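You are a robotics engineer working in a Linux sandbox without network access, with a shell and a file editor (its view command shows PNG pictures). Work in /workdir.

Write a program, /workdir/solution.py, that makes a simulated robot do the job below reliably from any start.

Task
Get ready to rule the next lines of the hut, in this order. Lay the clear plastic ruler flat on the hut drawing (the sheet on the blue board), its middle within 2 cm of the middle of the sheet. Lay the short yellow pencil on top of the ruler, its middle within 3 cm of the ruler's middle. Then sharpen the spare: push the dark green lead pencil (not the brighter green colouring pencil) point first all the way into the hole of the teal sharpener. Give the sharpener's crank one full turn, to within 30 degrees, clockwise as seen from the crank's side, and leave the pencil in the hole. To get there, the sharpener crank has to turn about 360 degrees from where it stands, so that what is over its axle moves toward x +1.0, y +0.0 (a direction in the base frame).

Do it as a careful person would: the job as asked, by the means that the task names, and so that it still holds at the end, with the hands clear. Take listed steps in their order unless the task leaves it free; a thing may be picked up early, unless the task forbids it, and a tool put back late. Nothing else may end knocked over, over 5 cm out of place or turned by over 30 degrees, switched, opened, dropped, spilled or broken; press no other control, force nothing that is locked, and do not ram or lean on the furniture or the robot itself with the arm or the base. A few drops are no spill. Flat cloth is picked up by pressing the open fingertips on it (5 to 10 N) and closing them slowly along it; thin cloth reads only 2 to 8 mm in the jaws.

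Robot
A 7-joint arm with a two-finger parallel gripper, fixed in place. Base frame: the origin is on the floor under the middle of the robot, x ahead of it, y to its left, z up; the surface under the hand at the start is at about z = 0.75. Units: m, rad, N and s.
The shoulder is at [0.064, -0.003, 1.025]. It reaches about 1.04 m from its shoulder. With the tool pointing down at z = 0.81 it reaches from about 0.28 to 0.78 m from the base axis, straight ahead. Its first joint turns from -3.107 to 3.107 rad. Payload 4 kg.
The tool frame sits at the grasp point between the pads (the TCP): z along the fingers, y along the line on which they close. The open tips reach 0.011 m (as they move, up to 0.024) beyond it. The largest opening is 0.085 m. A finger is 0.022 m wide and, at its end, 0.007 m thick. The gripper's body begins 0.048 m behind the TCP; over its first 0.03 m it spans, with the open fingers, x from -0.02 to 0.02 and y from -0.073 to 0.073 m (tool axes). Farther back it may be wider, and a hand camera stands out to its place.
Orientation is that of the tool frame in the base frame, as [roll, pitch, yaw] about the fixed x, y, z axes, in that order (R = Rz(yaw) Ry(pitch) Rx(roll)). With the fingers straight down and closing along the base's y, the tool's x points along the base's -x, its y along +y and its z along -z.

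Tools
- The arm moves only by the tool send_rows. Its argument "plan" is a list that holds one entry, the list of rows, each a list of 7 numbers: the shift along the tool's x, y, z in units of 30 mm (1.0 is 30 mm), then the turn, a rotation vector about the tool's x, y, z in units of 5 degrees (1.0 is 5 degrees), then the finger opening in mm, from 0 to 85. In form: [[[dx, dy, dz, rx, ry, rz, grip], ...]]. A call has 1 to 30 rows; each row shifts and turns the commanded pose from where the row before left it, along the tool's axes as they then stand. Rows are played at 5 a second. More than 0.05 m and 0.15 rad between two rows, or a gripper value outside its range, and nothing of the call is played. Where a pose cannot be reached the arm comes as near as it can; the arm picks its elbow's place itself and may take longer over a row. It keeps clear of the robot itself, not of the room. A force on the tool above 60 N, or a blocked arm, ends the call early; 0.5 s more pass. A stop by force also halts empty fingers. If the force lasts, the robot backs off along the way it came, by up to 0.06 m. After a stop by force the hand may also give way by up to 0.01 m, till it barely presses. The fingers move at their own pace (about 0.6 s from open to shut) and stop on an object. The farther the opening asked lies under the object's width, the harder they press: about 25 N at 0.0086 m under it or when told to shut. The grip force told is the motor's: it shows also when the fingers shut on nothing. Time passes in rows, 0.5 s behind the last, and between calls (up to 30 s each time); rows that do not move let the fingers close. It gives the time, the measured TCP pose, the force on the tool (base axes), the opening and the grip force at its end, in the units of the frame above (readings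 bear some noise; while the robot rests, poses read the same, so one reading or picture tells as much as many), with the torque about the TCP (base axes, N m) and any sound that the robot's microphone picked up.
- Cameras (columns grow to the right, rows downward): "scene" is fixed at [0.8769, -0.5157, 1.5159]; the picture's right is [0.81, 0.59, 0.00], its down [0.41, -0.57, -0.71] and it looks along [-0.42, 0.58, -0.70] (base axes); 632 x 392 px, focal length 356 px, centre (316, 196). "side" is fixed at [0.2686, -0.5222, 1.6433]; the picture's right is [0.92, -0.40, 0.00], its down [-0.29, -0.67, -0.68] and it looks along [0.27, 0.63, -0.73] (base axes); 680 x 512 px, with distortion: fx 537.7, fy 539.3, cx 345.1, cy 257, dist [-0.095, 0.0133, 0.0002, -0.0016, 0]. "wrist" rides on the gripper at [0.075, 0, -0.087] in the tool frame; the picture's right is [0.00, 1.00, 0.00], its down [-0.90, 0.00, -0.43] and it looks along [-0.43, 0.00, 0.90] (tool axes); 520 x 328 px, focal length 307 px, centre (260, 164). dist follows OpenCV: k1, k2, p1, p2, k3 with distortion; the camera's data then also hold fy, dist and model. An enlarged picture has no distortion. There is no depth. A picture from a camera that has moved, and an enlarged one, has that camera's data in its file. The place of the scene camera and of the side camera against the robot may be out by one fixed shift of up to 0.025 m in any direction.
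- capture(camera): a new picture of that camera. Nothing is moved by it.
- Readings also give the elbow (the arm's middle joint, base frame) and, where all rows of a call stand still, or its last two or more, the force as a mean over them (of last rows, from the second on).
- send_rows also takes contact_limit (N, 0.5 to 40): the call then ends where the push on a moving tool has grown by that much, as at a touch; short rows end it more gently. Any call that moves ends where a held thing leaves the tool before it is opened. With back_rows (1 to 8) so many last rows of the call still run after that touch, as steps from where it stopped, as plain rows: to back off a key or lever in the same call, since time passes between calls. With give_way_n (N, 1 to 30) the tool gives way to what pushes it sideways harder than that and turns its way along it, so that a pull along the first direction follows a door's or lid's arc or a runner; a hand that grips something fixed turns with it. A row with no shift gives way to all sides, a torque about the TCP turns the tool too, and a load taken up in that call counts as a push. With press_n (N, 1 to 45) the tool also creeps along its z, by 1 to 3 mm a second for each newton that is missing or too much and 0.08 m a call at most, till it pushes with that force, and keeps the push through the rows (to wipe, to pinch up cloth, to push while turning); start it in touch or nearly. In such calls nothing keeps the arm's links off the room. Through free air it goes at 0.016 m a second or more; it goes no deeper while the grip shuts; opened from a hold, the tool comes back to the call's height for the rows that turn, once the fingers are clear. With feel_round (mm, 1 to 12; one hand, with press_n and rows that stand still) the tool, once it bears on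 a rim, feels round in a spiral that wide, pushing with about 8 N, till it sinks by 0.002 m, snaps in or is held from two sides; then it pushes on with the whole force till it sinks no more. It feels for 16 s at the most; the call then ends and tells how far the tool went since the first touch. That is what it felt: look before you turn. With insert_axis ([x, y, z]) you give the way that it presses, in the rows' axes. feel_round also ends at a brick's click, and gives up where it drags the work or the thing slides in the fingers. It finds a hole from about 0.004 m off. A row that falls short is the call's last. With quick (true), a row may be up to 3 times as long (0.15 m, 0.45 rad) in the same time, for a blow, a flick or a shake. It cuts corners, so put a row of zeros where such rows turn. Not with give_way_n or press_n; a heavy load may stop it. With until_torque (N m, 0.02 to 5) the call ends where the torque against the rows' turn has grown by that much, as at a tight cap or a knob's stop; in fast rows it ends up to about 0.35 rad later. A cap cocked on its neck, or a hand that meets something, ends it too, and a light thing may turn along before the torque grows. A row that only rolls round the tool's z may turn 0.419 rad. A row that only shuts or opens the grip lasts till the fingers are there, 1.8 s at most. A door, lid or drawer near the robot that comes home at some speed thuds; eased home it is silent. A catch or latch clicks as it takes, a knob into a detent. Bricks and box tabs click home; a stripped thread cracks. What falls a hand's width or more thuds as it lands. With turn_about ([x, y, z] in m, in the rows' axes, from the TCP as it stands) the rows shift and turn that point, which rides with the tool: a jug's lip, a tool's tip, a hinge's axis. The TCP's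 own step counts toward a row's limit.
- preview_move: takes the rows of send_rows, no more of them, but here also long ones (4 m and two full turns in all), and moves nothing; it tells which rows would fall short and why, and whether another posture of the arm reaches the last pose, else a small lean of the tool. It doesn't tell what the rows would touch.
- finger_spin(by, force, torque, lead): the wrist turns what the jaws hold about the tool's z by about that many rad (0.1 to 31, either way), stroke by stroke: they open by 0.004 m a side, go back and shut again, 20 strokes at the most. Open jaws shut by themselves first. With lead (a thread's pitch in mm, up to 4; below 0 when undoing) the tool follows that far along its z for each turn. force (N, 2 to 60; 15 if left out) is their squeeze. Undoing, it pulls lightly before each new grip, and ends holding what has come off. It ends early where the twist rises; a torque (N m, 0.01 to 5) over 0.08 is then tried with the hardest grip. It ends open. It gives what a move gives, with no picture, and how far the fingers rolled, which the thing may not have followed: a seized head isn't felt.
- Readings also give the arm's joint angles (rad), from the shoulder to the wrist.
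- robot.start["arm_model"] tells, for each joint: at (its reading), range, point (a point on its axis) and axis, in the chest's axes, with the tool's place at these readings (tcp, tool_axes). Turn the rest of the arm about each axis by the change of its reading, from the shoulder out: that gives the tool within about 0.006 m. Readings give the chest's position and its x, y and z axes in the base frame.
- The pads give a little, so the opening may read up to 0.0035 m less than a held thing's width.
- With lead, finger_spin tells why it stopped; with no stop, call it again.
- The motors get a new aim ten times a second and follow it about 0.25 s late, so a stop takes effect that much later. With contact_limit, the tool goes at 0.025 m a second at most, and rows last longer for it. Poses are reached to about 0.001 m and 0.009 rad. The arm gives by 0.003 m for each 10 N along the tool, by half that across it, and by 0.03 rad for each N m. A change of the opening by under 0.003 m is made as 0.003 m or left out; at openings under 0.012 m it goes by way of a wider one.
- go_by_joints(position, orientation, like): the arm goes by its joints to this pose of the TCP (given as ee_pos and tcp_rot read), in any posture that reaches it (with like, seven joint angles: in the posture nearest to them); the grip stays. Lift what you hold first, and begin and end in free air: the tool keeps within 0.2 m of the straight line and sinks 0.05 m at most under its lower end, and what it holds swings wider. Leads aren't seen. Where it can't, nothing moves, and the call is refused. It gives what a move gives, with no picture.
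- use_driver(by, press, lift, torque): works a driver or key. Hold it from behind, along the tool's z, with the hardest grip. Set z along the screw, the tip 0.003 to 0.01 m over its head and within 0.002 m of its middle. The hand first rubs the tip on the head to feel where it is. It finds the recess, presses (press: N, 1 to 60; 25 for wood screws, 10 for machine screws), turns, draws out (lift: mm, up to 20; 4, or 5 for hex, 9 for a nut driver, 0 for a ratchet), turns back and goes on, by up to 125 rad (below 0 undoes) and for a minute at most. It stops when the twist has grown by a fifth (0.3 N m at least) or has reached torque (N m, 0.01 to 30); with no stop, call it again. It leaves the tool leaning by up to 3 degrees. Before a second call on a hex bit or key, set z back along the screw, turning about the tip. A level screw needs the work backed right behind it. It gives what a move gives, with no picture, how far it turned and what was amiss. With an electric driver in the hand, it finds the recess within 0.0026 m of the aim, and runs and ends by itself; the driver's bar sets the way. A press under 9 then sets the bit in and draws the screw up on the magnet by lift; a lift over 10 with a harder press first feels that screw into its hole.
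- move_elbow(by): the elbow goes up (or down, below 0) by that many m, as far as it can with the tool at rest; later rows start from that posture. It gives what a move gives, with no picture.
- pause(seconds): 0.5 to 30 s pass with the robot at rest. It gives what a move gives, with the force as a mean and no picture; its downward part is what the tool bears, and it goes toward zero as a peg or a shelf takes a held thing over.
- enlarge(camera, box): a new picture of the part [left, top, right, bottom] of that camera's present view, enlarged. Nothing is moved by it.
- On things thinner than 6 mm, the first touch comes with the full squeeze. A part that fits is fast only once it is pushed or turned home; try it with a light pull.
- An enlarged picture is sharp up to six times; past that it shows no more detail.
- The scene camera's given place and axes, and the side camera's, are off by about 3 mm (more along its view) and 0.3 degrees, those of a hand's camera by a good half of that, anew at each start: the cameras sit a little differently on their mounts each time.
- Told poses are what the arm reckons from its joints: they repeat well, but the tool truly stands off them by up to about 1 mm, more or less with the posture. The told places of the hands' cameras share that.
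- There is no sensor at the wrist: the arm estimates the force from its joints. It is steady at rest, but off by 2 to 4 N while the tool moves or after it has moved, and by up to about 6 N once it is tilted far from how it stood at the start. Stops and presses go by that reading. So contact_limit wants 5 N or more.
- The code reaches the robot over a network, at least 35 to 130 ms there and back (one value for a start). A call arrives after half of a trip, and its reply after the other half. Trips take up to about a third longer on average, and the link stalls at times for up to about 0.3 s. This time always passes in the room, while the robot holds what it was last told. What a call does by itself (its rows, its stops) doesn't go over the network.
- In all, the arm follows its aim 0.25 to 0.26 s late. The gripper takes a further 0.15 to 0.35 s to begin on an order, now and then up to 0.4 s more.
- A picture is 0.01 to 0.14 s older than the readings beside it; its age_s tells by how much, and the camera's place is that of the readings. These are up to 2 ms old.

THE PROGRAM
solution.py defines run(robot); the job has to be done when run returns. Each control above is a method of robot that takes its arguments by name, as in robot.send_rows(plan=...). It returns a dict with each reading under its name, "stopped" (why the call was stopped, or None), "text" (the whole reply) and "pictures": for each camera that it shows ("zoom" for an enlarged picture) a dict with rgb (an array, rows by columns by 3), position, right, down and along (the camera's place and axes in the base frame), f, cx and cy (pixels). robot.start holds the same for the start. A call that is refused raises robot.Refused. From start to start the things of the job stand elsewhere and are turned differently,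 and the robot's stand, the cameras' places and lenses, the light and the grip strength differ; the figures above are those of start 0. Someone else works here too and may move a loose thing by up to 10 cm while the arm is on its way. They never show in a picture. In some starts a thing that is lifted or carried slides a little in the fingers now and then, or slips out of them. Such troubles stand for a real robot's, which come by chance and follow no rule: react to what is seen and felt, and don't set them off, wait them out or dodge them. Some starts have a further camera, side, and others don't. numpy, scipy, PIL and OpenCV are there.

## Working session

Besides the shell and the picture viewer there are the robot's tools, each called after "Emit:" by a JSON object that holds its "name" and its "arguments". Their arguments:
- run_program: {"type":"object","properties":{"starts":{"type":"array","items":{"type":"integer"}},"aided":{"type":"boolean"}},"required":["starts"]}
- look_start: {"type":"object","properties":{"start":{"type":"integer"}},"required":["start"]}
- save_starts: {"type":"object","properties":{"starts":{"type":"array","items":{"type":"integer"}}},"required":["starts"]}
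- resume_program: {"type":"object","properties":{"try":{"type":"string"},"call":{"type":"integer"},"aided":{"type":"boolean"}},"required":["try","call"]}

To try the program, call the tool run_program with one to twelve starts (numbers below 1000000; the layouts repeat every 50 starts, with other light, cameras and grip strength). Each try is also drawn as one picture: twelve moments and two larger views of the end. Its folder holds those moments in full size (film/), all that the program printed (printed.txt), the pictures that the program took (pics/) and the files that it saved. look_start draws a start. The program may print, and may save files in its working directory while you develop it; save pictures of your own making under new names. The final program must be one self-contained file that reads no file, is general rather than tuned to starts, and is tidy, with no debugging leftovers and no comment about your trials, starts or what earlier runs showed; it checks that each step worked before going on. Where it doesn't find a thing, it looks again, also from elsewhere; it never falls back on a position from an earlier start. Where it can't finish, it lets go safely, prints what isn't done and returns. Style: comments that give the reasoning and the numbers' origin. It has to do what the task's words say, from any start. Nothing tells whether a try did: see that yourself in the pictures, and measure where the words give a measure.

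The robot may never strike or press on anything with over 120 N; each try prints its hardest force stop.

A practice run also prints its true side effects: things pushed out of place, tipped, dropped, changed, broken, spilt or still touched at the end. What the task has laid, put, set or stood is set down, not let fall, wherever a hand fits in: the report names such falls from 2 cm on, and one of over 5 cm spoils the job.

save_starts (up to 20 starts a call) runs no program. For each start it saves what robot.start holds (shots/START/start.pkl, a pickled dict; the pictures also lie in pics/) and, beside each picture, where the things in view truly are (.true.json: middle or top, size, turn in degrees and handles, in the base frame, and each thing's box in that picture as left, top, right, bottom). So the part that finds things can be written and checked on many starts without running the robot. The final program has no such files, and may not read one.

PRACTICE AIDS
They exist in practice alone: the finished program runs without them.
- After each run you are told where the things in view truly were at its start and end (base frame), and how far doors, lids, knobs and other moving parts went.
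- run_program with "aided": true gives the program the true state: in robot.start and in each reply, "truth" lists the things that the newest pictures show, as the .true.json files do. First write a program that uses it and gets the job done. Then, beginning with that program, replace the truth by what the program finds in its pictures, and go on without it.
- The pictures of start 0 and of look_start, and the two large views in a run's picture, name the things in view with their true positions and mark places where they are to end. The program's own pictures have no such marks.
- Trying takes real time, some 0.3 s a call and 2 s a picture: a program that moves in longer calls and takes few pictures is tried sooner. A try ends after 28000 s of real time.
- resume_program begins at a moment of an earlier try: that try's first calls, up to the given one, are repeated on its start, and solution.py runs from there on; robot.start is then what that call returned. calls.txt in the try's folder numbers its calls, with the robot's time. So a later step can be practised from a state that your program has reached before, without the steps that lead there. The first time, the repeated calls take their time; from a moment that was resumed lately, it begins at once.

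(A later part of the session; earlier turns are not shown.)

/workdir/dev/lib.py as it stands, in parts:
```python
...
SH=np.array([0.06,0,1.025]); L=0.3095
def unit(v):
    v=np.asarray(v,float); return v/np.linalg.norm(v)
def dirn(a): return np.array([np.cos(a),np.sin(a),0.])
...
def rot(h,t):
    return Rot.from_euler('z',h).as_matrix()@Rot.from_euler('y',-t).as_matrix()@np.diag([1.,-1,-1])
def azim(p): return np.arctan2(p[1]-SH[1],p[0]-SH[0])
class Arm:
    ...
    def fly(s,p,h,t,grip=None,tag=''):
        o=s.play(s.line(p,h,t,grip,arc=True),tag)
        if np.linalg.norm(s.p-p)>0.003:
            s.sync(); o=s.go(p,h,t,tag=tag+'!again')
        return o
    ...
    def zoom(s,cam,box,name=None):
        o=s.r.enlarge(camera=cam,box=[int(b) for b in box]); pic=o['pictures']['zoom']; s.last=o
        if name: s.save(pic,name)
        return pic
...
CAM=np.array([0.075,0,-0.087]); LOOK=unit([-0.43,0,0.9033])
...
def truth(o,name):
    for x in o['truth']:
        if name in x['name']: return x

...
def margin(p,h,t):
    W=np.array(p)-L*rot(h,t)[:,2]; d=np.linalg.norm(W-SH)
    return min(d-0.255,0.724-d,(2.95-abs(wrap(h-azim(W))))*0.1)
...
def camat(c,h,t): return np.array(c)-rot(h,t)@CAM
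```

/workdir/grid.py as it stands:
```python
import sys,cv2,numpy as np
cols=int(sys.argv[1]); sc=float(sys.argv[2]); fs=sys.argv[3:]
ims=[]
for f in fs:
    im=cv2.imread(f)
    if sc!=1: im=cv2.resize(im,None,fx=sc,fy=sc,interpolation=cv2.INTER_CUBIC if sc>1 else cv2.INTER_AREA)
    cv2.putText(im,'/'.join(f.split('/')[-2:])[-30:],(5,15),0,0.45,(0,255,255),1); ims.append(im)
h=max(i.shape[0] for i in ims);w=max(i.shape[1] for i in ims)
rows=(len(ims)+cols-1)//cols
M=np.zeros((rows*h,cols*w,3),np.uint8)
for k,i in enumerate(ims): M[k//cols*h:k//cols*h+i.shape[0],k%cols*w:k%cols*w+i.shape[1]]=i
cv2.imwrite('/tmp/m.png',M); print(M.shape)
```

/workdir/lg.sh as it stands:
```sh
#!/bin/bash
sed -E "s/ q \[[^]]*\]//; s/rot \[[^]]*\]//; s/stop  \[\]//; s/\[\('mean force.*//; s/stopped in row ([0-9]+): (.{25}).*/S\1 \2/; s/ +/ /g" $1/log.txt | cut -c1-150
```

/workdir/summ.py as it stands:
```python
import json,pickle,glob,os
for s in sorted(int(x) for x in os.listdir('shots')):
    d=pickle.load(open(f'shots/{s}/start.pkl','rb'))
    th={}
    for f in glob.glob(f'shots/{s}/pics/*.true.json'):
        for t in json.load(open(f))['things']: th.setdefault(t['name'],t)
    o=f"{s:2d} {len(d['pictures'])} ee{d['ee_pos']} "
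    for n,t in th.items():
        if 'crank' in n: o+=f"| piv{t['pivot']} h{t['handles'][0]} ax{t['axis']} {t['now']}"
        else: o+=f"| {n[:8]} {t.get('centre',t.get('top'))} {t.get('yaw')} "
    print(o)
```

```bash
cd /workdir && for s in 44 12; do echo "=== $s"; ./lg.sh runs/016_start$s | cut -c1-135 | head -48; done; python3 grid.py 3 1 runs/016_start44/{ru0b,ru_dragged,ru_end,ru_held,ru_over,ru_laid}.png
```

```text
=== 44
rlook t 5.6 p [0.3296 0.1718 0.8602] err [-0.4 0.8 -0.8] F [-0.4 -1.2 0.3] w 0.0852 0.1 
rlow t 7.7 p [0.3294 0.1708 0.7838] err [-0.6 -0.2 -0.2] F [ 0.2 -1.3 -0.9] w 0.0079 0.0 
 >> clear ruler ([0.341, 0.111, 0.751], 6.0, 0) in tool [12. 60. 33.]
 t 8.9 p [0.3297 0.1716 0.8442] err [-0.3 0.6 0.2] F [ 0.1 -1.3 0. ] w 0.0079 0.0 
rlook t 10.6 p [0.3858 0.1155 0.861 ] err [ 0. -0.2 0. ] F [-1.4 -0.9 2. ] w 0.0847 0.1 
rlow t 12.7 p [0.3851 0.1153 0.7841] err [-0.7 -0.4 0.1] F [-0.5 -0.1 1.3] w 0.0072 0.1 
plan [0.341 0.111 0.751] [0.23 0.15 0. ] -20.0
touch t 15.2 p [0.3852 0.1158 0.7761] err [-0.6 0.1 5.1] F [ 1.1 -0.7 0.9] w 0.0072 0.1 stop S8 the force on the tool cha
press t 16.2 p [0.3854 0.1159 0.7758] err [ 0.2 0.1 -0.3] F [-0.3 -0.4 9.7] w 0.0072 0.1 
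DRAG t 19.3 p [0.2735 0.1543 0.7758] err [-0.9 -0.6 0. ] F [ 1.5 -0.8 3.1] w 0.0077 0.5 
 >> clear ruler ([0.241, 0.142, 0.751], 8.0, 0) in tool [-34. 9. 25.]
up t 20.9 p [0.2736 0.1543 0.7951] err [ 0.1 0. -0.7] F [-1.4 -1. 1.6] w 0.0072 0.1 
 >> clear ruler ([0.241, 0.143, 0.751], 8.0, 0) in tool [-33. 8. 44.]
overend t 22.6 p [0.1762 0.1338 0.8415] err [ 0.9 0. -0.8] F [ 0.7 -1.1 1.1] w 0.06 0.1 
low t 24.1 p [0.1753 0.134 0.7833] err [ 0. 0.2 -1. ] F [ 1.9 -0.4 0.9] w 0.0401 0.0 
down t 25.7 p [0.1748 0.1337 0.7706] err [-0.5 -0.1 -1.7] F [ 0.3 -0.7 0.5] w 0.0401 0.1 
CLOSE t 26.9 p [0.1748 0.1337 0.7708] err [-0.5 -0.1 -1.5] F [ 0.3 -0.7 0.8] w 0.0276 33.0 stop 
still t 28.0 p [0.1749 0.1337 0.7708] err [-0.4 -0.1 -1.5] F [ 0.2 -0.9 0.8] w 0.0276 32.9 stop 
lift t 29.6 p [0.1758 0.1345 0.7951] err [ 0.5 0.7 -1.2] F [ 2. -0.7 1.6] w 0.0276 32.9 
 >> clear ruler ([0.242, 0.143, 0.775], 8.0, 0) in tool [70. 1. -4.]
carry t 34.8 p [0.5526 0.3605 0.7955] err [ 1.1 -0.2 -0.8] F [ 0.7 -1.5 1.5] w 0.0276 32.4 
 >> clear ruler ([0.606, 0.4, 0.775], 37.0, 0) in tool [69. 0. -3.]
touch t 37.1 p [0.5529 0.3609 0.7905] err [1.4 0.2 5.7] F [ 0.8 -0.8 1.9] w 0.0276 33.1 stop S7 the force on the tool cha
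 >> clear ruler ([0.606, 0.4, 0.77], 37.0, 0) in tool [69. 0. -3.]
touch t 38.5 p [0.5524 0.3609 0.7906] err [0.9 0.2 5.8] F [ 0.9 -2.2 3.4] w 0.0276 32.6 stop S4 the force on the tool cha
 >> clear ruler ([0.605, 0.4, 0.77], 37.0, 1) in tool [69. -0. -3.]
touch t 40.0 p [0.5519 0.3606 0.7905] err [ 0.4 -0.1 5.7] F [0.2 0.1 3.3] w 0.0276 33.1 stop S4 the force on the tool cha
 >> clear ruler ([0.605, 0.4, 0.77], 37.0, 0) in tool [69. 0. -3.]
touch t 41.5 p [0.552 0.3606 0.7905] err [ 0.5 -0.1 5.7] F [ 0.1 -0.8 2.8] w 0.0276 32.8 stop S4 the force on the tool cha
ease t 42.3 p [0.5519 0.3607 0.7911] err [-0.1 0.1 -0.4] F [-0.1 -0.2 1.4] w 0.0276 33.4 
open t 44.3 p [0.5511 0.3614 0.7901] err [-0.9 0.8 -1.4] F [-0.3 -1.4 2.1] w 0.0367 0.0 stop 
 >> clear ruler ([0.605, 0.4, 0.764], 37.0, 0) in tool [71. 1. 2.]
up t 45.5 p [0.5516 0.3612 0.8003] err [-0.4 0.6 -1.2] F [ 0.7 -3.6 0.9] w 0.0367 0.0 
up t 47.3 p [0.551 0.3616 0.8602] err [-1. 1. -1.3] F [-1.2 -1.7 0.8] w 0.0852 0.0 
=== 12
rlook t 4.4 p [ 0.6367 -0.0672 0.8594] err [-0.1 -0.4 -1.6] F [-0.7 -0.6 -0.3] w 0.0852 0.0 
rlow t 6.0 p [ 0.6368 -0.0669 0.784 ] err [-0. -0.1 0. ] F [ 0.8 -0.7 -1.5] w 0.0072 0.0 
plan [ 0.605 -0.035 0.751] [0.4801 0.0855 0. ] 16.0
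touch t 8.4 p [ 0.6375 -0.0668 0.776 ] err [0.7 0. 5. ] F [-0.8 0.8 1.3] w 0.0072 0.1 stop S8 the force on the tool cha
press t 9.5 p [ 0.6377 -0.0668 0.7758] err [ 0.2 0. -0.2] F [-1.1 0.4 5.8] w 0.0072 0.0 
 >> clear ruler ([0.606, -0.035, 0.751], -45.0, 0) in tool [-45. -0. 24.]
DRAG t 13.7 p [0.5146 0.0516 0.7757] err [ 1.8 -2.1 -0.1] F [ 1.8 -1.3 6.9] w 0.0072 0.1 
 >> clear ruler ([0.493, 0.073, 0.751], -45.0, 0) in tool [-31. 0. 25.]
up t 15.1 p [0.5121 0.0531 0.7924] err [-2.5 1.5 -3.3] F [-1.3 0.7 -1.6] w 0.0072 0.1 
 >> clear ruler ([0.493, 0.074, 0.751], -45.0, 0) in tool [-28. -1. 41.]
overend t 16.9 p [0.4483 0.1168 0.8391] err [-2.4 0.5 -3. ] F [-0.4 -0.5 -1.5] w 0.06 0.0 
overend!again t 17.7 p [0.451 0.117 0.8417] err [ 0.3 0.7 -0.4] F [-0.1 -0.3 -1.3] w 0.06 0.1 
low t 19.0 p [0.4499 0.1168 0.7837] err [-0.8 0.5 -0.4] F [ 0.1 -2. -1.8] w 0.04 0.0 
down t 20.7 p [0.4507 0.1167 0.771 ] err [ 0. 0.4 -1.1] F [ 0.2 1. -1. ] w 0.0396 0.1 
CLOSE t 21.9 p [0.4505 0.1166 0.7722] err [-0.2 0.3 0.1] F [ 0.2 0.3 -1.2] w 0.0276 40.9 stop 
still t 23.0 p [0.4505 0.1166 0.7722] err [-0.2 0.3 0.1] F [ 0.2 0.2 -1.2] w 0.0276 41.1 stop 
lift t 24.7 p [0.4507 0.1163 0.7958] err [ 0. -0. -0.3] F [-0.9 -1. -2.3] w 0.0276 40.3 
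 >> clear ruler ([0.493, 0.074, 0.767], -45.0, 7) in tool [50. -0. 44.]
carry t 29.3 p [ 0.8609 -0.0028 0.794 ] err [-1.1 0. -2.1] F [-0.7 1.6 -1.6] w 0.0276 40.8 
 >> clear ruler ([0.921, -0.003, 0.766], 0.0, 6) in tool [50. -0. 44.]
 >> drawing of ([1.087, -0.061, 0.763], None, None) in tool [209. 56. 93.]
touch t 31.6 p [ 0.8619 -0.0031 0.784 ] err [-0.1 -0.3 -0.6] F [-0.8 0.7 0. ] w 0.0276 40.4 
 >> clear ruler ([0.922, -0.004, 0.757], 0.0, 5) in tool [50. 0. 43.]
 >> drawing of ([1.088, -0.062, 0.763], None, None) in tool [212. 57. 83.]
ease t 32.4 p [ 0.8618 -0.0031 0.7838] err [-0.2 -0.3 -1.2] F [ 0.8 2.1 -2.4] w 0.0276 40.4 
open t 33.7 p [ 0.8619 -0.0033 0.784 ] err [-0.1 -0.5 -1. ] F [ 0.4 1.3 -1.7] w 0.0368 0.0 stop 
 >> clear ruler ([0.921, -0.004, 0.751], 0.0, 0) in tool [48. 0. 48.]
up t 34.9 p [ 0.8611 -0.0031 0.7937] err [-0.9 -0.3 -1.3] F [ 0. -0.2 -1.3] w 0.0364 0.0 
up t 36.6 p [ 0.8611 -0.0035 0.8536] err [-0.9 -0.7 -1.4] F [-0.8 0.8 -0.4] w 0.0848 0.0 
(656, 1560, 3)
```

View /tmp/m.png

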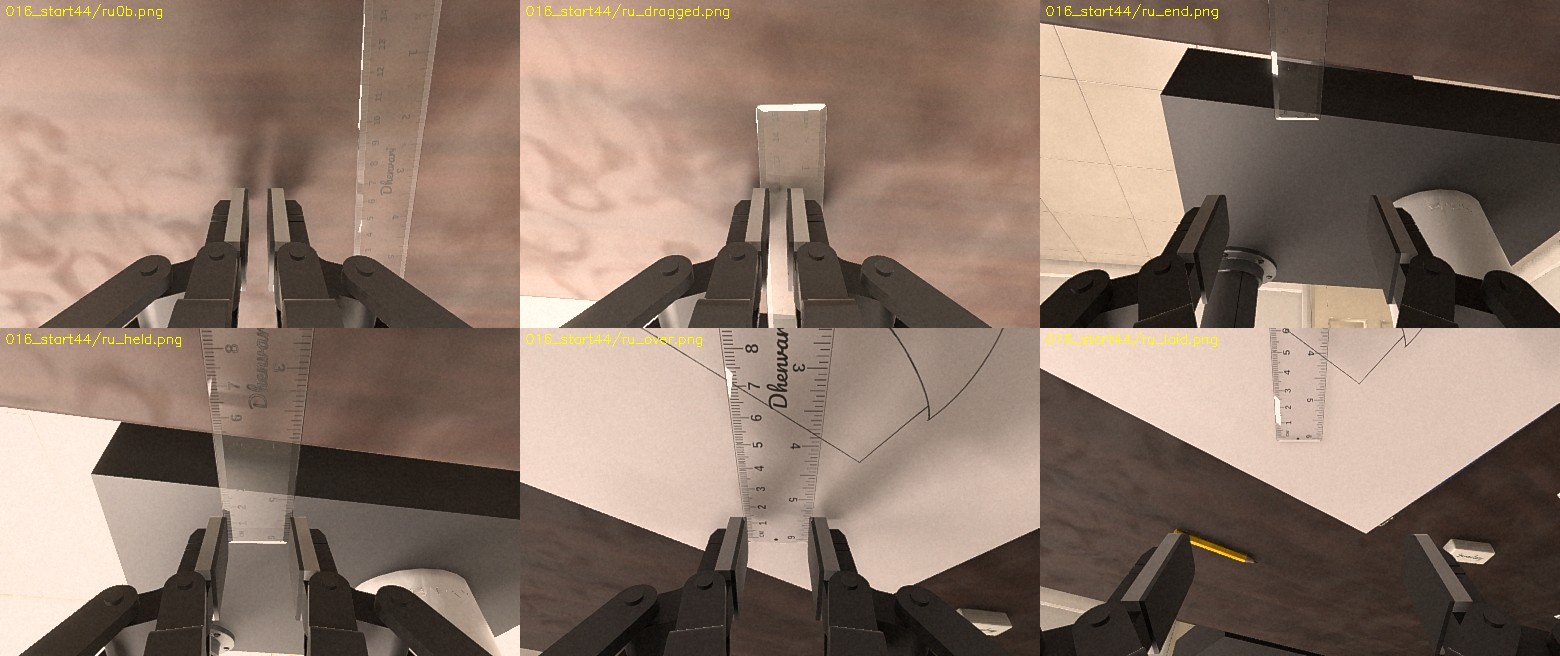

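```bash
cd /workdir && cat > tri.py <<'E'
import pickle,numpy as np
def ray(pic,u,v):
    d=np.array(pic['along'])+np.array(pic['right'])*(u-pic['cx'])/pic['f']+np.array(pic['down'])*(v-pic['cy'])/pic['f']; return np.array(pic['position']),d/np.linalg.norm(d)
def tri(obs):
    A=np.zeros((3,3));b=np.zeros(3)
    for f,u,v in obs:
        o,d=ray(pickle.load(open(f,'rb')),u,v); M=np.eye(3)-np.outer(d,d); A+=M;b+=M@o
    return np.linalg.solve(A,b)
E
python3 -c "
from tri import *
d='runs/016_start44/'
print(tri([(d+'ru_end.pkl',121,94),(d+'ru_held.pkl',92,145)]))
print(tri([(d+'ru_end.pkl',148,48),(d+'ru_held.pkl',122,94)]))
"; for s in 6 19; do ./lg.sh runs/016_start$s | grep -E "plan|DRAG|CLOSE|>>|press" | cut -c1-130; done; python3 grid.py 3 1 start0/pics/000_{scene,side}.png runs/016_start12/ru_{end,held}.png runs/016_start6/ru_{end,held}.png
```

```text
[0.16210182 0.21942135 0.73624253]
[0.19185075 0.20104977 0.73197703]
plan [0.342 0.417 0.751] [0.23 0.42 0. ] 0.0
press t 11.4 p [0.387 0.418 0.7757] err [ 0.1 0.4 -0.2] F [-0.7 -2.1 8.7] w 0.0073 0.1 
DRAG t 14.5 p [0.2765 0.4196 0.7756] err [ 1.5 -1.4 -0.1] F [ 3. -0.7 5.3] w 0.0073 0.1 
 >> clear ruler ([0.24, 0.418, 0.751], 0.0, 0) in tool [-37. 2. 24.]
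CLOSE t 22.0 p [0.1743 0.4183 0.7672] err [-1.7 0.3 -2.6] F [ 0.8 -0.9 1.6] w 0.0276 24.0 stop 
 >> clear ruler ([0.24, 0.418, 0.775], 0.0, 0) in tool [65. 0. 17.]
 >> clear ruler ([0.605, 0.401, 0.772], 36.0, 0) in tool [66. 0. 17.]
 >> clear ruler ([0.605, 0.402, 0.771], 36.0, 0) in tool [66. -0. 16.]
 >> drawing of ([0.606, 0.4, 0.763], None, None) in tool [65. 2. 24.]
 >> clear ruler ([0.605, 0.402, 0.771], 37.0, 1) in tool [65. -0. 17.]
 >> drawing of ([0.605, 0.401, 0.763], None, None) in tool [65. 1. 25.]
 >> clear ruler ([0.605, 0.402, 0.77], 37.0, 1) in tool [65. 0. 17.]
 >> drawing of ([0.606, 0.401, 0.763], None, None) in tool [65. 2. 24.]
 >> clear ruler ([0.604, 0.402, 0.771], 37.0, 0) in tool [65. -0. 17.]
 >> clear ruler ([0.604, 0.402, 0.764], 37.0, 0) in tool [65. -0. 24.]
plan [0.259 0.599 0.751] [0.23 0.6 0. ] 0.0
press t 11.6 p [0.3045 0.5996 0.7756] err [ 0. -0.1 0. ] F [ 0.8 -1. 4.9] w 0.0087 0.2 
DRAG t 12.8 p [0.2765 0.6009 0.7756] err [1. 0.3 0. ] F [ 3.1 -2. 5.8] w 0.0087 0.0 
 >> clear ruler ([0.235, 0.6, 0.751], 0.0, 0) in tool [-42. 1. 25.]
 >> clear ruler ([0.234, 0.6, 0.751], 0.0, 0) in tool [-41. -0. 42.]
CLOSE t 20.8 p [0.1698 0.6004 0.7695] err [-0.2 0.4 -0.3] F [-0.9 -2.6 2.2] w 0.0276 21.3 stop 
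 >> clear ruler ([0.235, 0.6, 0.776], 0.0, 0) in tool [65. 0. 19.]
 >> clear ruler ([0.606, 0.548, 0.774], 45.0, 0) in tool [63. 1. 19.]
 >> clear ruler ([0.606, 0.548, 0.769], 45.0, 0) in tool [63. 1. 19.]
 >> clear ruler ([0.606, 0.549, 0.769], 45.0, 0) in tool [64. 1. 19.]
 >> clear ruler ([0.606, 0.548, 0.769], 45.0, 0) in tool [63. 1. 19.]
 >> clear ruler ([0.606, 0.548, 0.765], 45.0, 1) in tool [63. 1. 24.]
 >> clear ruler ([0.606, 0.548, 0.764], 45.0, 0) in tool [63. 1. 36.]
(1024, 2040, 3)
```

View /tmp/m.png

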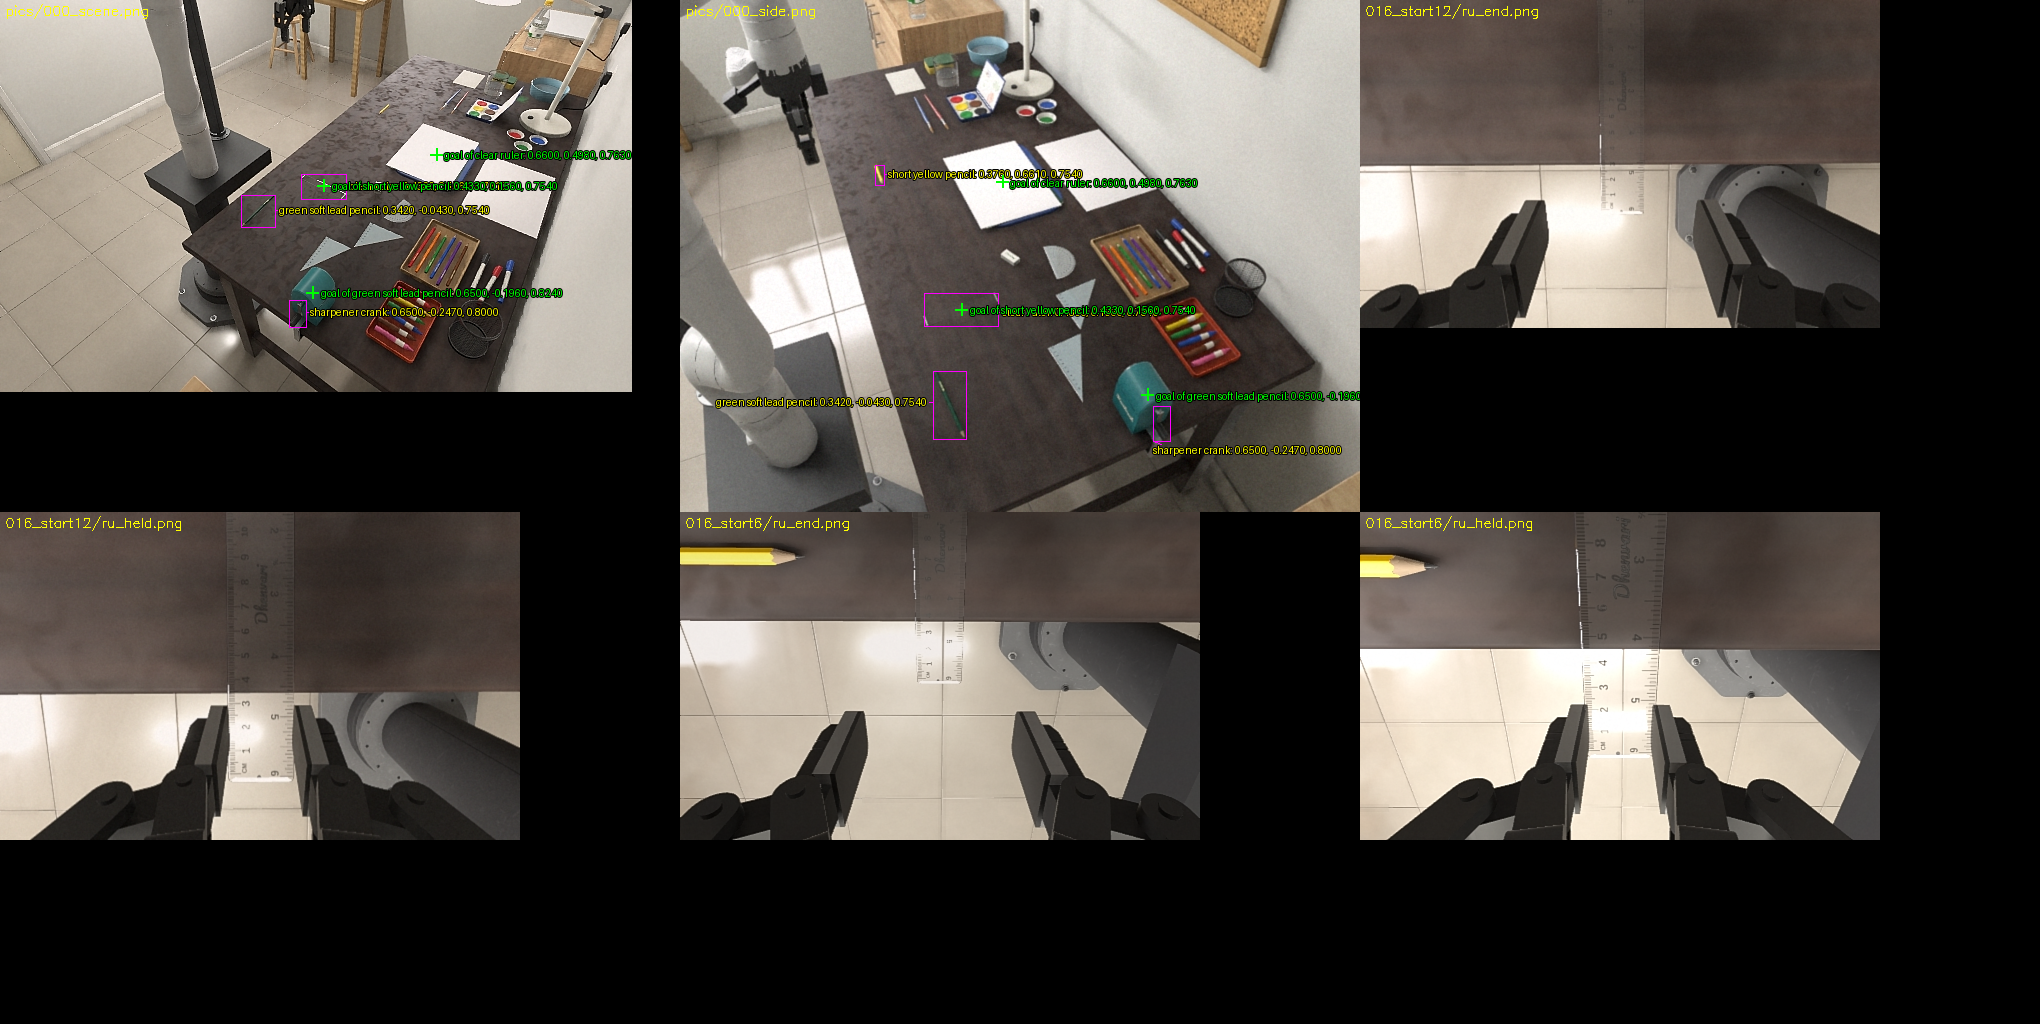

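```bash
cd /workdir && for d in runs/014_start* runs/013*; do echo "== $d"; ./lg.sh $d | awk '/^[a-zA-Z]/{tag=$1} />>/{ if (($2=="green"||$2=="short") && tag!="INSERT") {sub(/.*\], /,""); printf "%s:%s  ", tag, $0}} END{print ""}' | sed 's/in tool//g; s/\.0//g; s/\. / /g; s/  */ /g' | cut -c1-700; done
```

```text
== runs/014_start1
close:83, 0) [ 1 1 21.] lift:83, 0) [ 0 -0 21.] carry:-84, 0) [ 1 0 21.] carry:-90, 0) [ 1 0 22.] rise:-90, 0) [ 0 -0 22.] pre:-90, 0) [ 0 0 21.] settle:-90, 0) [ 1 0 21.] open:-90, 29) [ 0 0 25.] 
== runs/014_start12
close:-135, 0) [-9 -0 22.] lift:-135, 0) [-9 1 22.] carry:175, 0) [-9 0 23.] touch:175, 6) [-9 0 22.] open:176, 7) [-9 1 21.] up:176, 8) [-15 0 32.] lift:137, 1) [ 1 -0 22.] carry:-33, 1) [ 1 1 22.] carry:-135, 2) [ 2 0 21.] rise:-135, 2) [ 2 -0 22.] pre:-135, 2) [ 2 -0 21.] settle:-135, 2) [ 2 0 22.] open:-135, 34) [ 2 0 24.] 
== runs/014_start19

== runs/014_start29
close:-90, 2) [-10 -0 21.] lift:-90, 2) [-10 -0 21.] carry:-135, 3) [-10 -1 21.] touch:-135, 3) [-10 -0 21.] ease:-135, 3) [-10 -0 21.] open:-135, 0) [-9 -0 21.] up:-135, 0) [-16 1 32.] close:65, 6) [ 0 -0 21.] lift:65, 24) [ 0 0 22.] carry:-90, 24) [-1 -0 22.] rise:-90, 25) [-0 -0 22.] pre:-90, 25) [-0 -0 22.] settle:-90, 25) [-1 -1 22.] settle:-90, 25) [-1 -0 22.] settle:-90, 25) [-0 -0 22.] open:-91, 32) [-1 -0 24.] 
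== runs/014_start37
close:-90, 1) [ 0 0 21.] lift:-90, 1) [-0 1 21.] carry:-167, 1) [ 0 -0 21.] touch:-167, 1) [ 1 -0 21.] open:-168, 120) [ 0 -7 31.] lift:-25, 0) [-0 -0 21.] carry:-90, 0) [-1 -0 21.] rise:-90, 0) [-1 -1 21.] pre:-90, 0) [-1 -0 21.] settle:-90, 0) [-1 0 21.] open:-91, 30) [-1 -0 25.] 
== runs/014_start44
close:-90, 1) [ 1 0 22.] lift:-90, 1) [ 0 -0 23.] carry:179, 2) [ 2 1 22.] touch:179, 2) [ 2 1 22.] ease:179, 2) [ 1 1 22.] open:180, 0) [ 1 -23 34.] close:-42, 28) [11 0 22.] lift:-42, 28) [11 1 22.] carry:-90, 28) [11 1 22.] rise:-90, 28) [11 1 22.] pre:-90, 28) [12 1 22.] settle:-90, 28) [12 1 22.] settle:-90, 28) [11 1 22.] settle:-90, 28) [12 1 22.] open:-89, 33) [11 0 25.] 
== runs/014_start46
close:-90, 24) [-11 -0 22.] lift:-90, 24) [-11 -0 21.] carry:-137, 24) [-11 -0 22.] touch:-137, 26) [-11 -0 21.] open:-137, 0) [-10 3 23.] close:-78, 1) [-9 -0 21.] lift:-78, 1) [-9 -0 22.] carry:-90, 1) [-9 0 22.] rise:-90, 1) [-9 1 22.] pre:-90, 1) [-9 0 22.] settle:-90, 1) [-9 -0 22.] open:-90, 4) [-10 0 25.] 
== runs/014_start5
lift:-90, 0) [-1 0 21.] carry:-140, 0) [-1 0 21.] touch:-140, 1) [-1 0 21.] open:-140, 0) [-1 0 21.] close:19, 34) [ 1 -0 21.] lift:19, 34) [ 1 0 21.] carry:-90, 35) [ 0 -0 21.] rise:-90, 34) [ 1 -1 21.] pre:-90, 34) [ 0 -1 21.] settle:-90, 34) [ 0 -1 21.] settle:-90, 34) [-0 -1 21.] settle:-90, 34) [ 0 -1 21.] open:-90, 32) [ 0 -1 25.] 
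== runs/014_start6

== runs/014_start9
close:-135, 1) [-9 0 21.] lift:-135, 1) [-9 -1 21.] carry:179, 1) [-9 -1 21.] touch:179, 1) [-9 -1 22.] open:179, 0) [-10 0 22.] up:180, 0) [-15 1 33.] close:-126, 27) [ 1 -0 22.] lift:-126, 27) [ 1 0 22.] carry:-135, 27) [ 1 -0 22.] rise:-135, 27) [ 0 -0 22.] pre:-135, 27) [ 1 -0 22.] settle:-135, 27) [ 1 -0 22.] settle:-135, 27) [ 1 -0 23.] settle:-135, 27) [ 1 -1 22.] open:-135, 32) [ 1 0 25.] 
== runs/013_start24
close:-90, 0) [-9 1 21.] lift:-90, 0) [-9 1 21.] carry:-128, 0) [-9 0 21.] touch:-128, 0) [-9 1 22.] open:-128, 0) [-8 -1 21.] up:-128, 0) [-14 1 29.] lift:121, 0) [ 1 1 21.] carry:-50, 1) [ 1 -1 21.] carry:-90, 1) [ 0 -0 21.] rise:-90, 1) [ 0 -0 21.] pre:-90, 1) [-0 -0 21.] settle:-90, 1) [ 0 -0 21.] settle:-90, 1) [-0 -1 22.] settle:-90, 1) [ 0 -0 21.] open:-90, 4) [-0 -1 25.] 
```

```bash
cd /workdir && python3 -c "
import pickle
p=pickle.load(open('runs/014_start5/gr_pre.pkl','rb'))
print([k for k in p]); 
for t in p['truth']: print(t)
"; python3 summ.py | cut -c1-45 | awk '{print $3,$4,$5}' | sort | uniq -c | sort -rn | head -5;  python3 grid.py 3 1 runs/014_start5/gr{0a,0b,_grip,_held,_pre,_in,_left}.png runs/014_start5/ye_{over,laid}.png
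```

```text
['position', 'right', 'down', 'along', 'f', 'cx', 'cy', 'age_s', 'rgb', 'ee', 'w', 'truth']
{'name': 'clear ruler', 'centre': [0.605, 0.45, 0.764], 'size': [0.157, 0.028, 0.002], 'yaw': -141.0, 'tilt': 0, 'foot_top_z': [0.763, 0.765]}
{'name': 'green writing pad', 'top': [0.61, 0.448, 0.763], 'size': [0.3, 0.22], 'yaw': -90.0}
{'name': 'short yellow pencil', 'centre': [0.604, 0.449, 0.768], 'size': [0.086, 0.008, 0.007], 'yaw': -140.0, 'tilt': 0, 'foot_top_z': [0.765, 0.772]}
{'name': 'green soft lead pencil', 'centre': [0.6, -0.109, 0.825], 'size': [0.15, 0.008, 0.007], 'yaw': -90.0, 'tilt': 34, 'foot_top_z': [0.82, 0.83]}
{'name': 'hole of the pencil sharpener', 'top': [0.6, -0.246, 0.824], 'size': [0.01, 0.01], 'yaw': -90.0}
{'name': 'sharpener crank', 'centre': [0.6, -0.297, 0.8], 'handles': [[0.6, -0.307, 0.789]], 'moves': 'turns', 'axis': [0.0, 1.0, 0.0], 'pivot': [0.6, -0.277, 0.824], 'now': 0.0, 'shut_open': [0.0, 360.0]}
{'name': 'long set square', 'centre': [0.549, -0.116, 0.751], 'size': [0.13, 0.075, 0.002], 'yaw': -86.0, 'tilt': 0, 'foot_top_z': [0.75, 0.751]}
{'name': 'shavings drawer', 'centre': [0.6, -0.236, 0.768], 'handles': [[0.6, -0.192, 0.774]], 'moves': 'slides', 'axis': [0.0, 1.0, 0.0], 'now': 0.0, 'shut_open': [0.0, 0.05]}
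{'name': 'even-sided set square', 'centre': [0.633, 0.014, 0.751], 'size': [0.1, 0.1, 0.002], 'yaw': -86.0, 'tilt': 0, 'foot_top_z': [0.75, 0.751]}
{'name': 'red wax crayon', 'centre': [0.783, -0.09, 0.759], 'size': [0.09, 0.011, 0.011], 'yaw': -2.0, 'tilt': 0, 'foot_top_z': [0.754, 0.765]}
{'name': 'green wax crayon', 'centre': [0.783, -0.136, 0.759], 'size': [0.09, 0.011, 0.011], 'yaw': 0.0, 'tilt': 0, 'foot_top_z': [0.754, 0.765]}
{'name': 'yellow wax crayon', 'centre': [0.787, -0.113, 0.759], 'size': [0.09, 0.011, 0.011], 'yaw': 2.0, 'tilt': 0, 'foot_top_z': [0.754, 0.765]}
{'name': 'blue wax crayon', 'centre': [0.787, -0.159, 0.759], 'size': [0.09, 0.011, 0.011], 'yaw': -2.0, 'tilt': 0, 'foot_top_z': [0.754, 0.765]}
{'name': 'orange crayon tray', 'centre': [0.785, -0.15, 0.757], 'size': [0.16, 0.11, 0.015], 'yaw': -90.0, 'tilt': 0, 'foot_top_z': [0.75, 0.765]}
{'name': 'brown wax crayon', 'centre': [0.783, -0.182, 0.759], 'size': [0.09, 0.011, 0.011], 'yaw': 2.0, 'tilt': 0, 'foot_top_z': [0.754, 0.765]}
{'name': 'pink wax crayon', 'centre': [0.787, -0.205, 0.759], 'size': [0.09, 0.011, 0.011], 'yaw': 0.0, 'tilt': 0, 'foot_top_z': [0.754, 0.765]}
      1 ee[0.5114, -0.0179, 1.0524]
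      1 ee[0.5038, -0.2034, 1.0413]
      1 ee[0.4944, -0.226, 1.0604]
      1 ee[0.4777, 0.2595, 1.0753]
      1 ee[0.4644, 0.27, 1.0479]
(984, 1560, 3)
```

View /tmp/m.png

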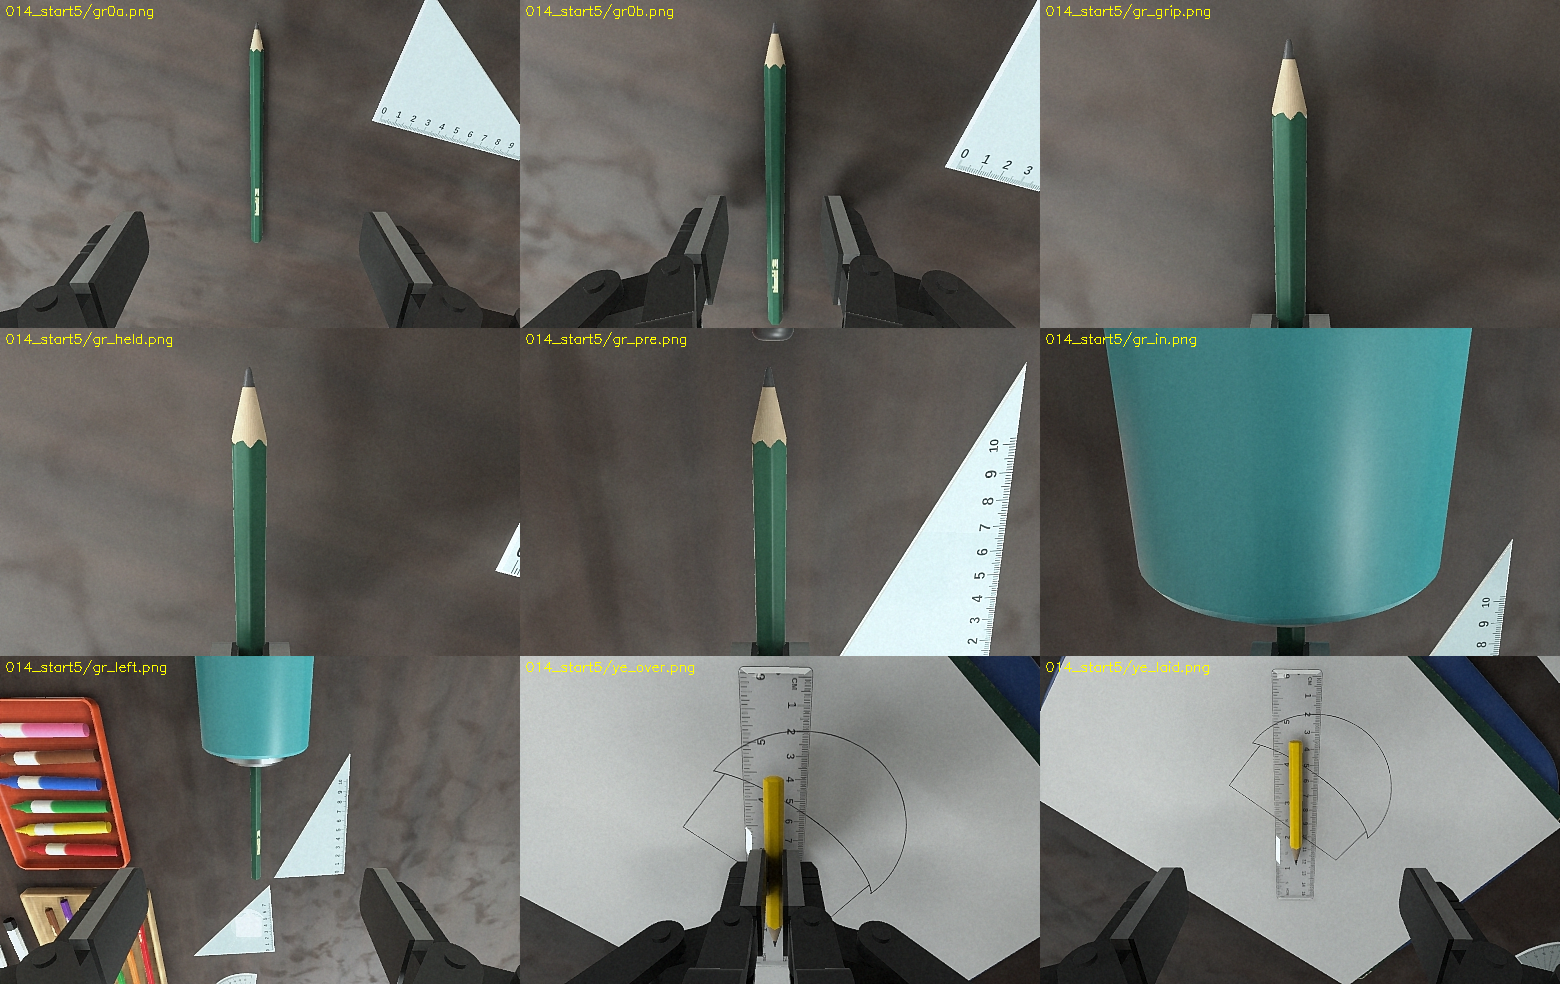

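```bash
cd /workdir && cat > dev/e12.py <<'E'
BOX=(92,0,428,212); AIM=unit([-0.43,0,0.9033])*307.4+unit([0.9033,0,0.43])*58; AIM=unit(AIM)
def aim(P,h,t,d):
    R=rot(h,t); return np.array(P)-R@AIM*d-R@CAM
def run(robot):
    a=Arm(robot)
    T={n:truth(robot.start,n) for n in ['ruler','yellow','green soft','hole','crank','pad']}
    H=np.array(T['hole']['top']); ax=unit(T['crank']['axis']); hn=np.arctan2(ax[1],ax[0]); dx=dirn(hn-np.pi/2)
    S=np.array(T['pad']['top'])-0.005*dx+0.002*ax; D=H+0.049*ax; P=np.array(T['crank']['pivot'])
    def now(n):
        t=truth(a.o,n) or T[n]; T[n]=t; return np.array(t['centre']),rad(t['yaw'])
    def Z(name,box=BOX): a.zoom('wrist',box,name)
    a.last=robot.start
    for nm,azs,t in (('A',(-40,-10,20,50,80),14),('B',(84,56,28,0,-28,-56),43)):
        for i,az in enumerate(azs):
            h=rad(az); c=SH+0.38*dirn(h); c[2]=1.22
            a.fly(camat(c,h,rad(t)),h,rad(t),grip=85,tag='survey'); Z(f'{nm}{i}')
    C=(D+P)/2; C[2]=0.80; C[:2]+=np.random.randn(2)*0.008
    a.fly(aim(C,azim(C),rad(15),0.28),azim(C),rad(15),tag='top'); Z('sh0')
    for i,h in enumerate((hn,hn+np.pi)):
        a.fly(aim(C,h,rad(-25),0.26),h,rad(-25),tag='shv'); Z(f'sh{i+1}')
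    def look(P,h,d,name):
        t,h=min(((rad(x),hh) for x in range(-20,56,4) for hh in h),key=lambda th:abs(th[0]-rad(15))+100*max(0,0.005-margin(aim(P,th[1],th[0],d),th[1],th[0])))
        a.fly(aim(P,h,t,d),h,t,tag='look'); Z(name)
    for n,nm in (('green soft','gr'),('ruler','ru'),('yellow','ye')):
        c,y=now(n); look(c+np.r_[np.random.randn(2)*0.005,0],[azim(c)],0.30,nm)
    h=azim(S); t=rad(50); a.fly(aim(S,h,t,0.5),h,t,tag='sheet'); Z('sheet',(0,0,520,328))
E
cat dev/lib.py dev/e12.py > solution.py
```

```text
(no output)
```

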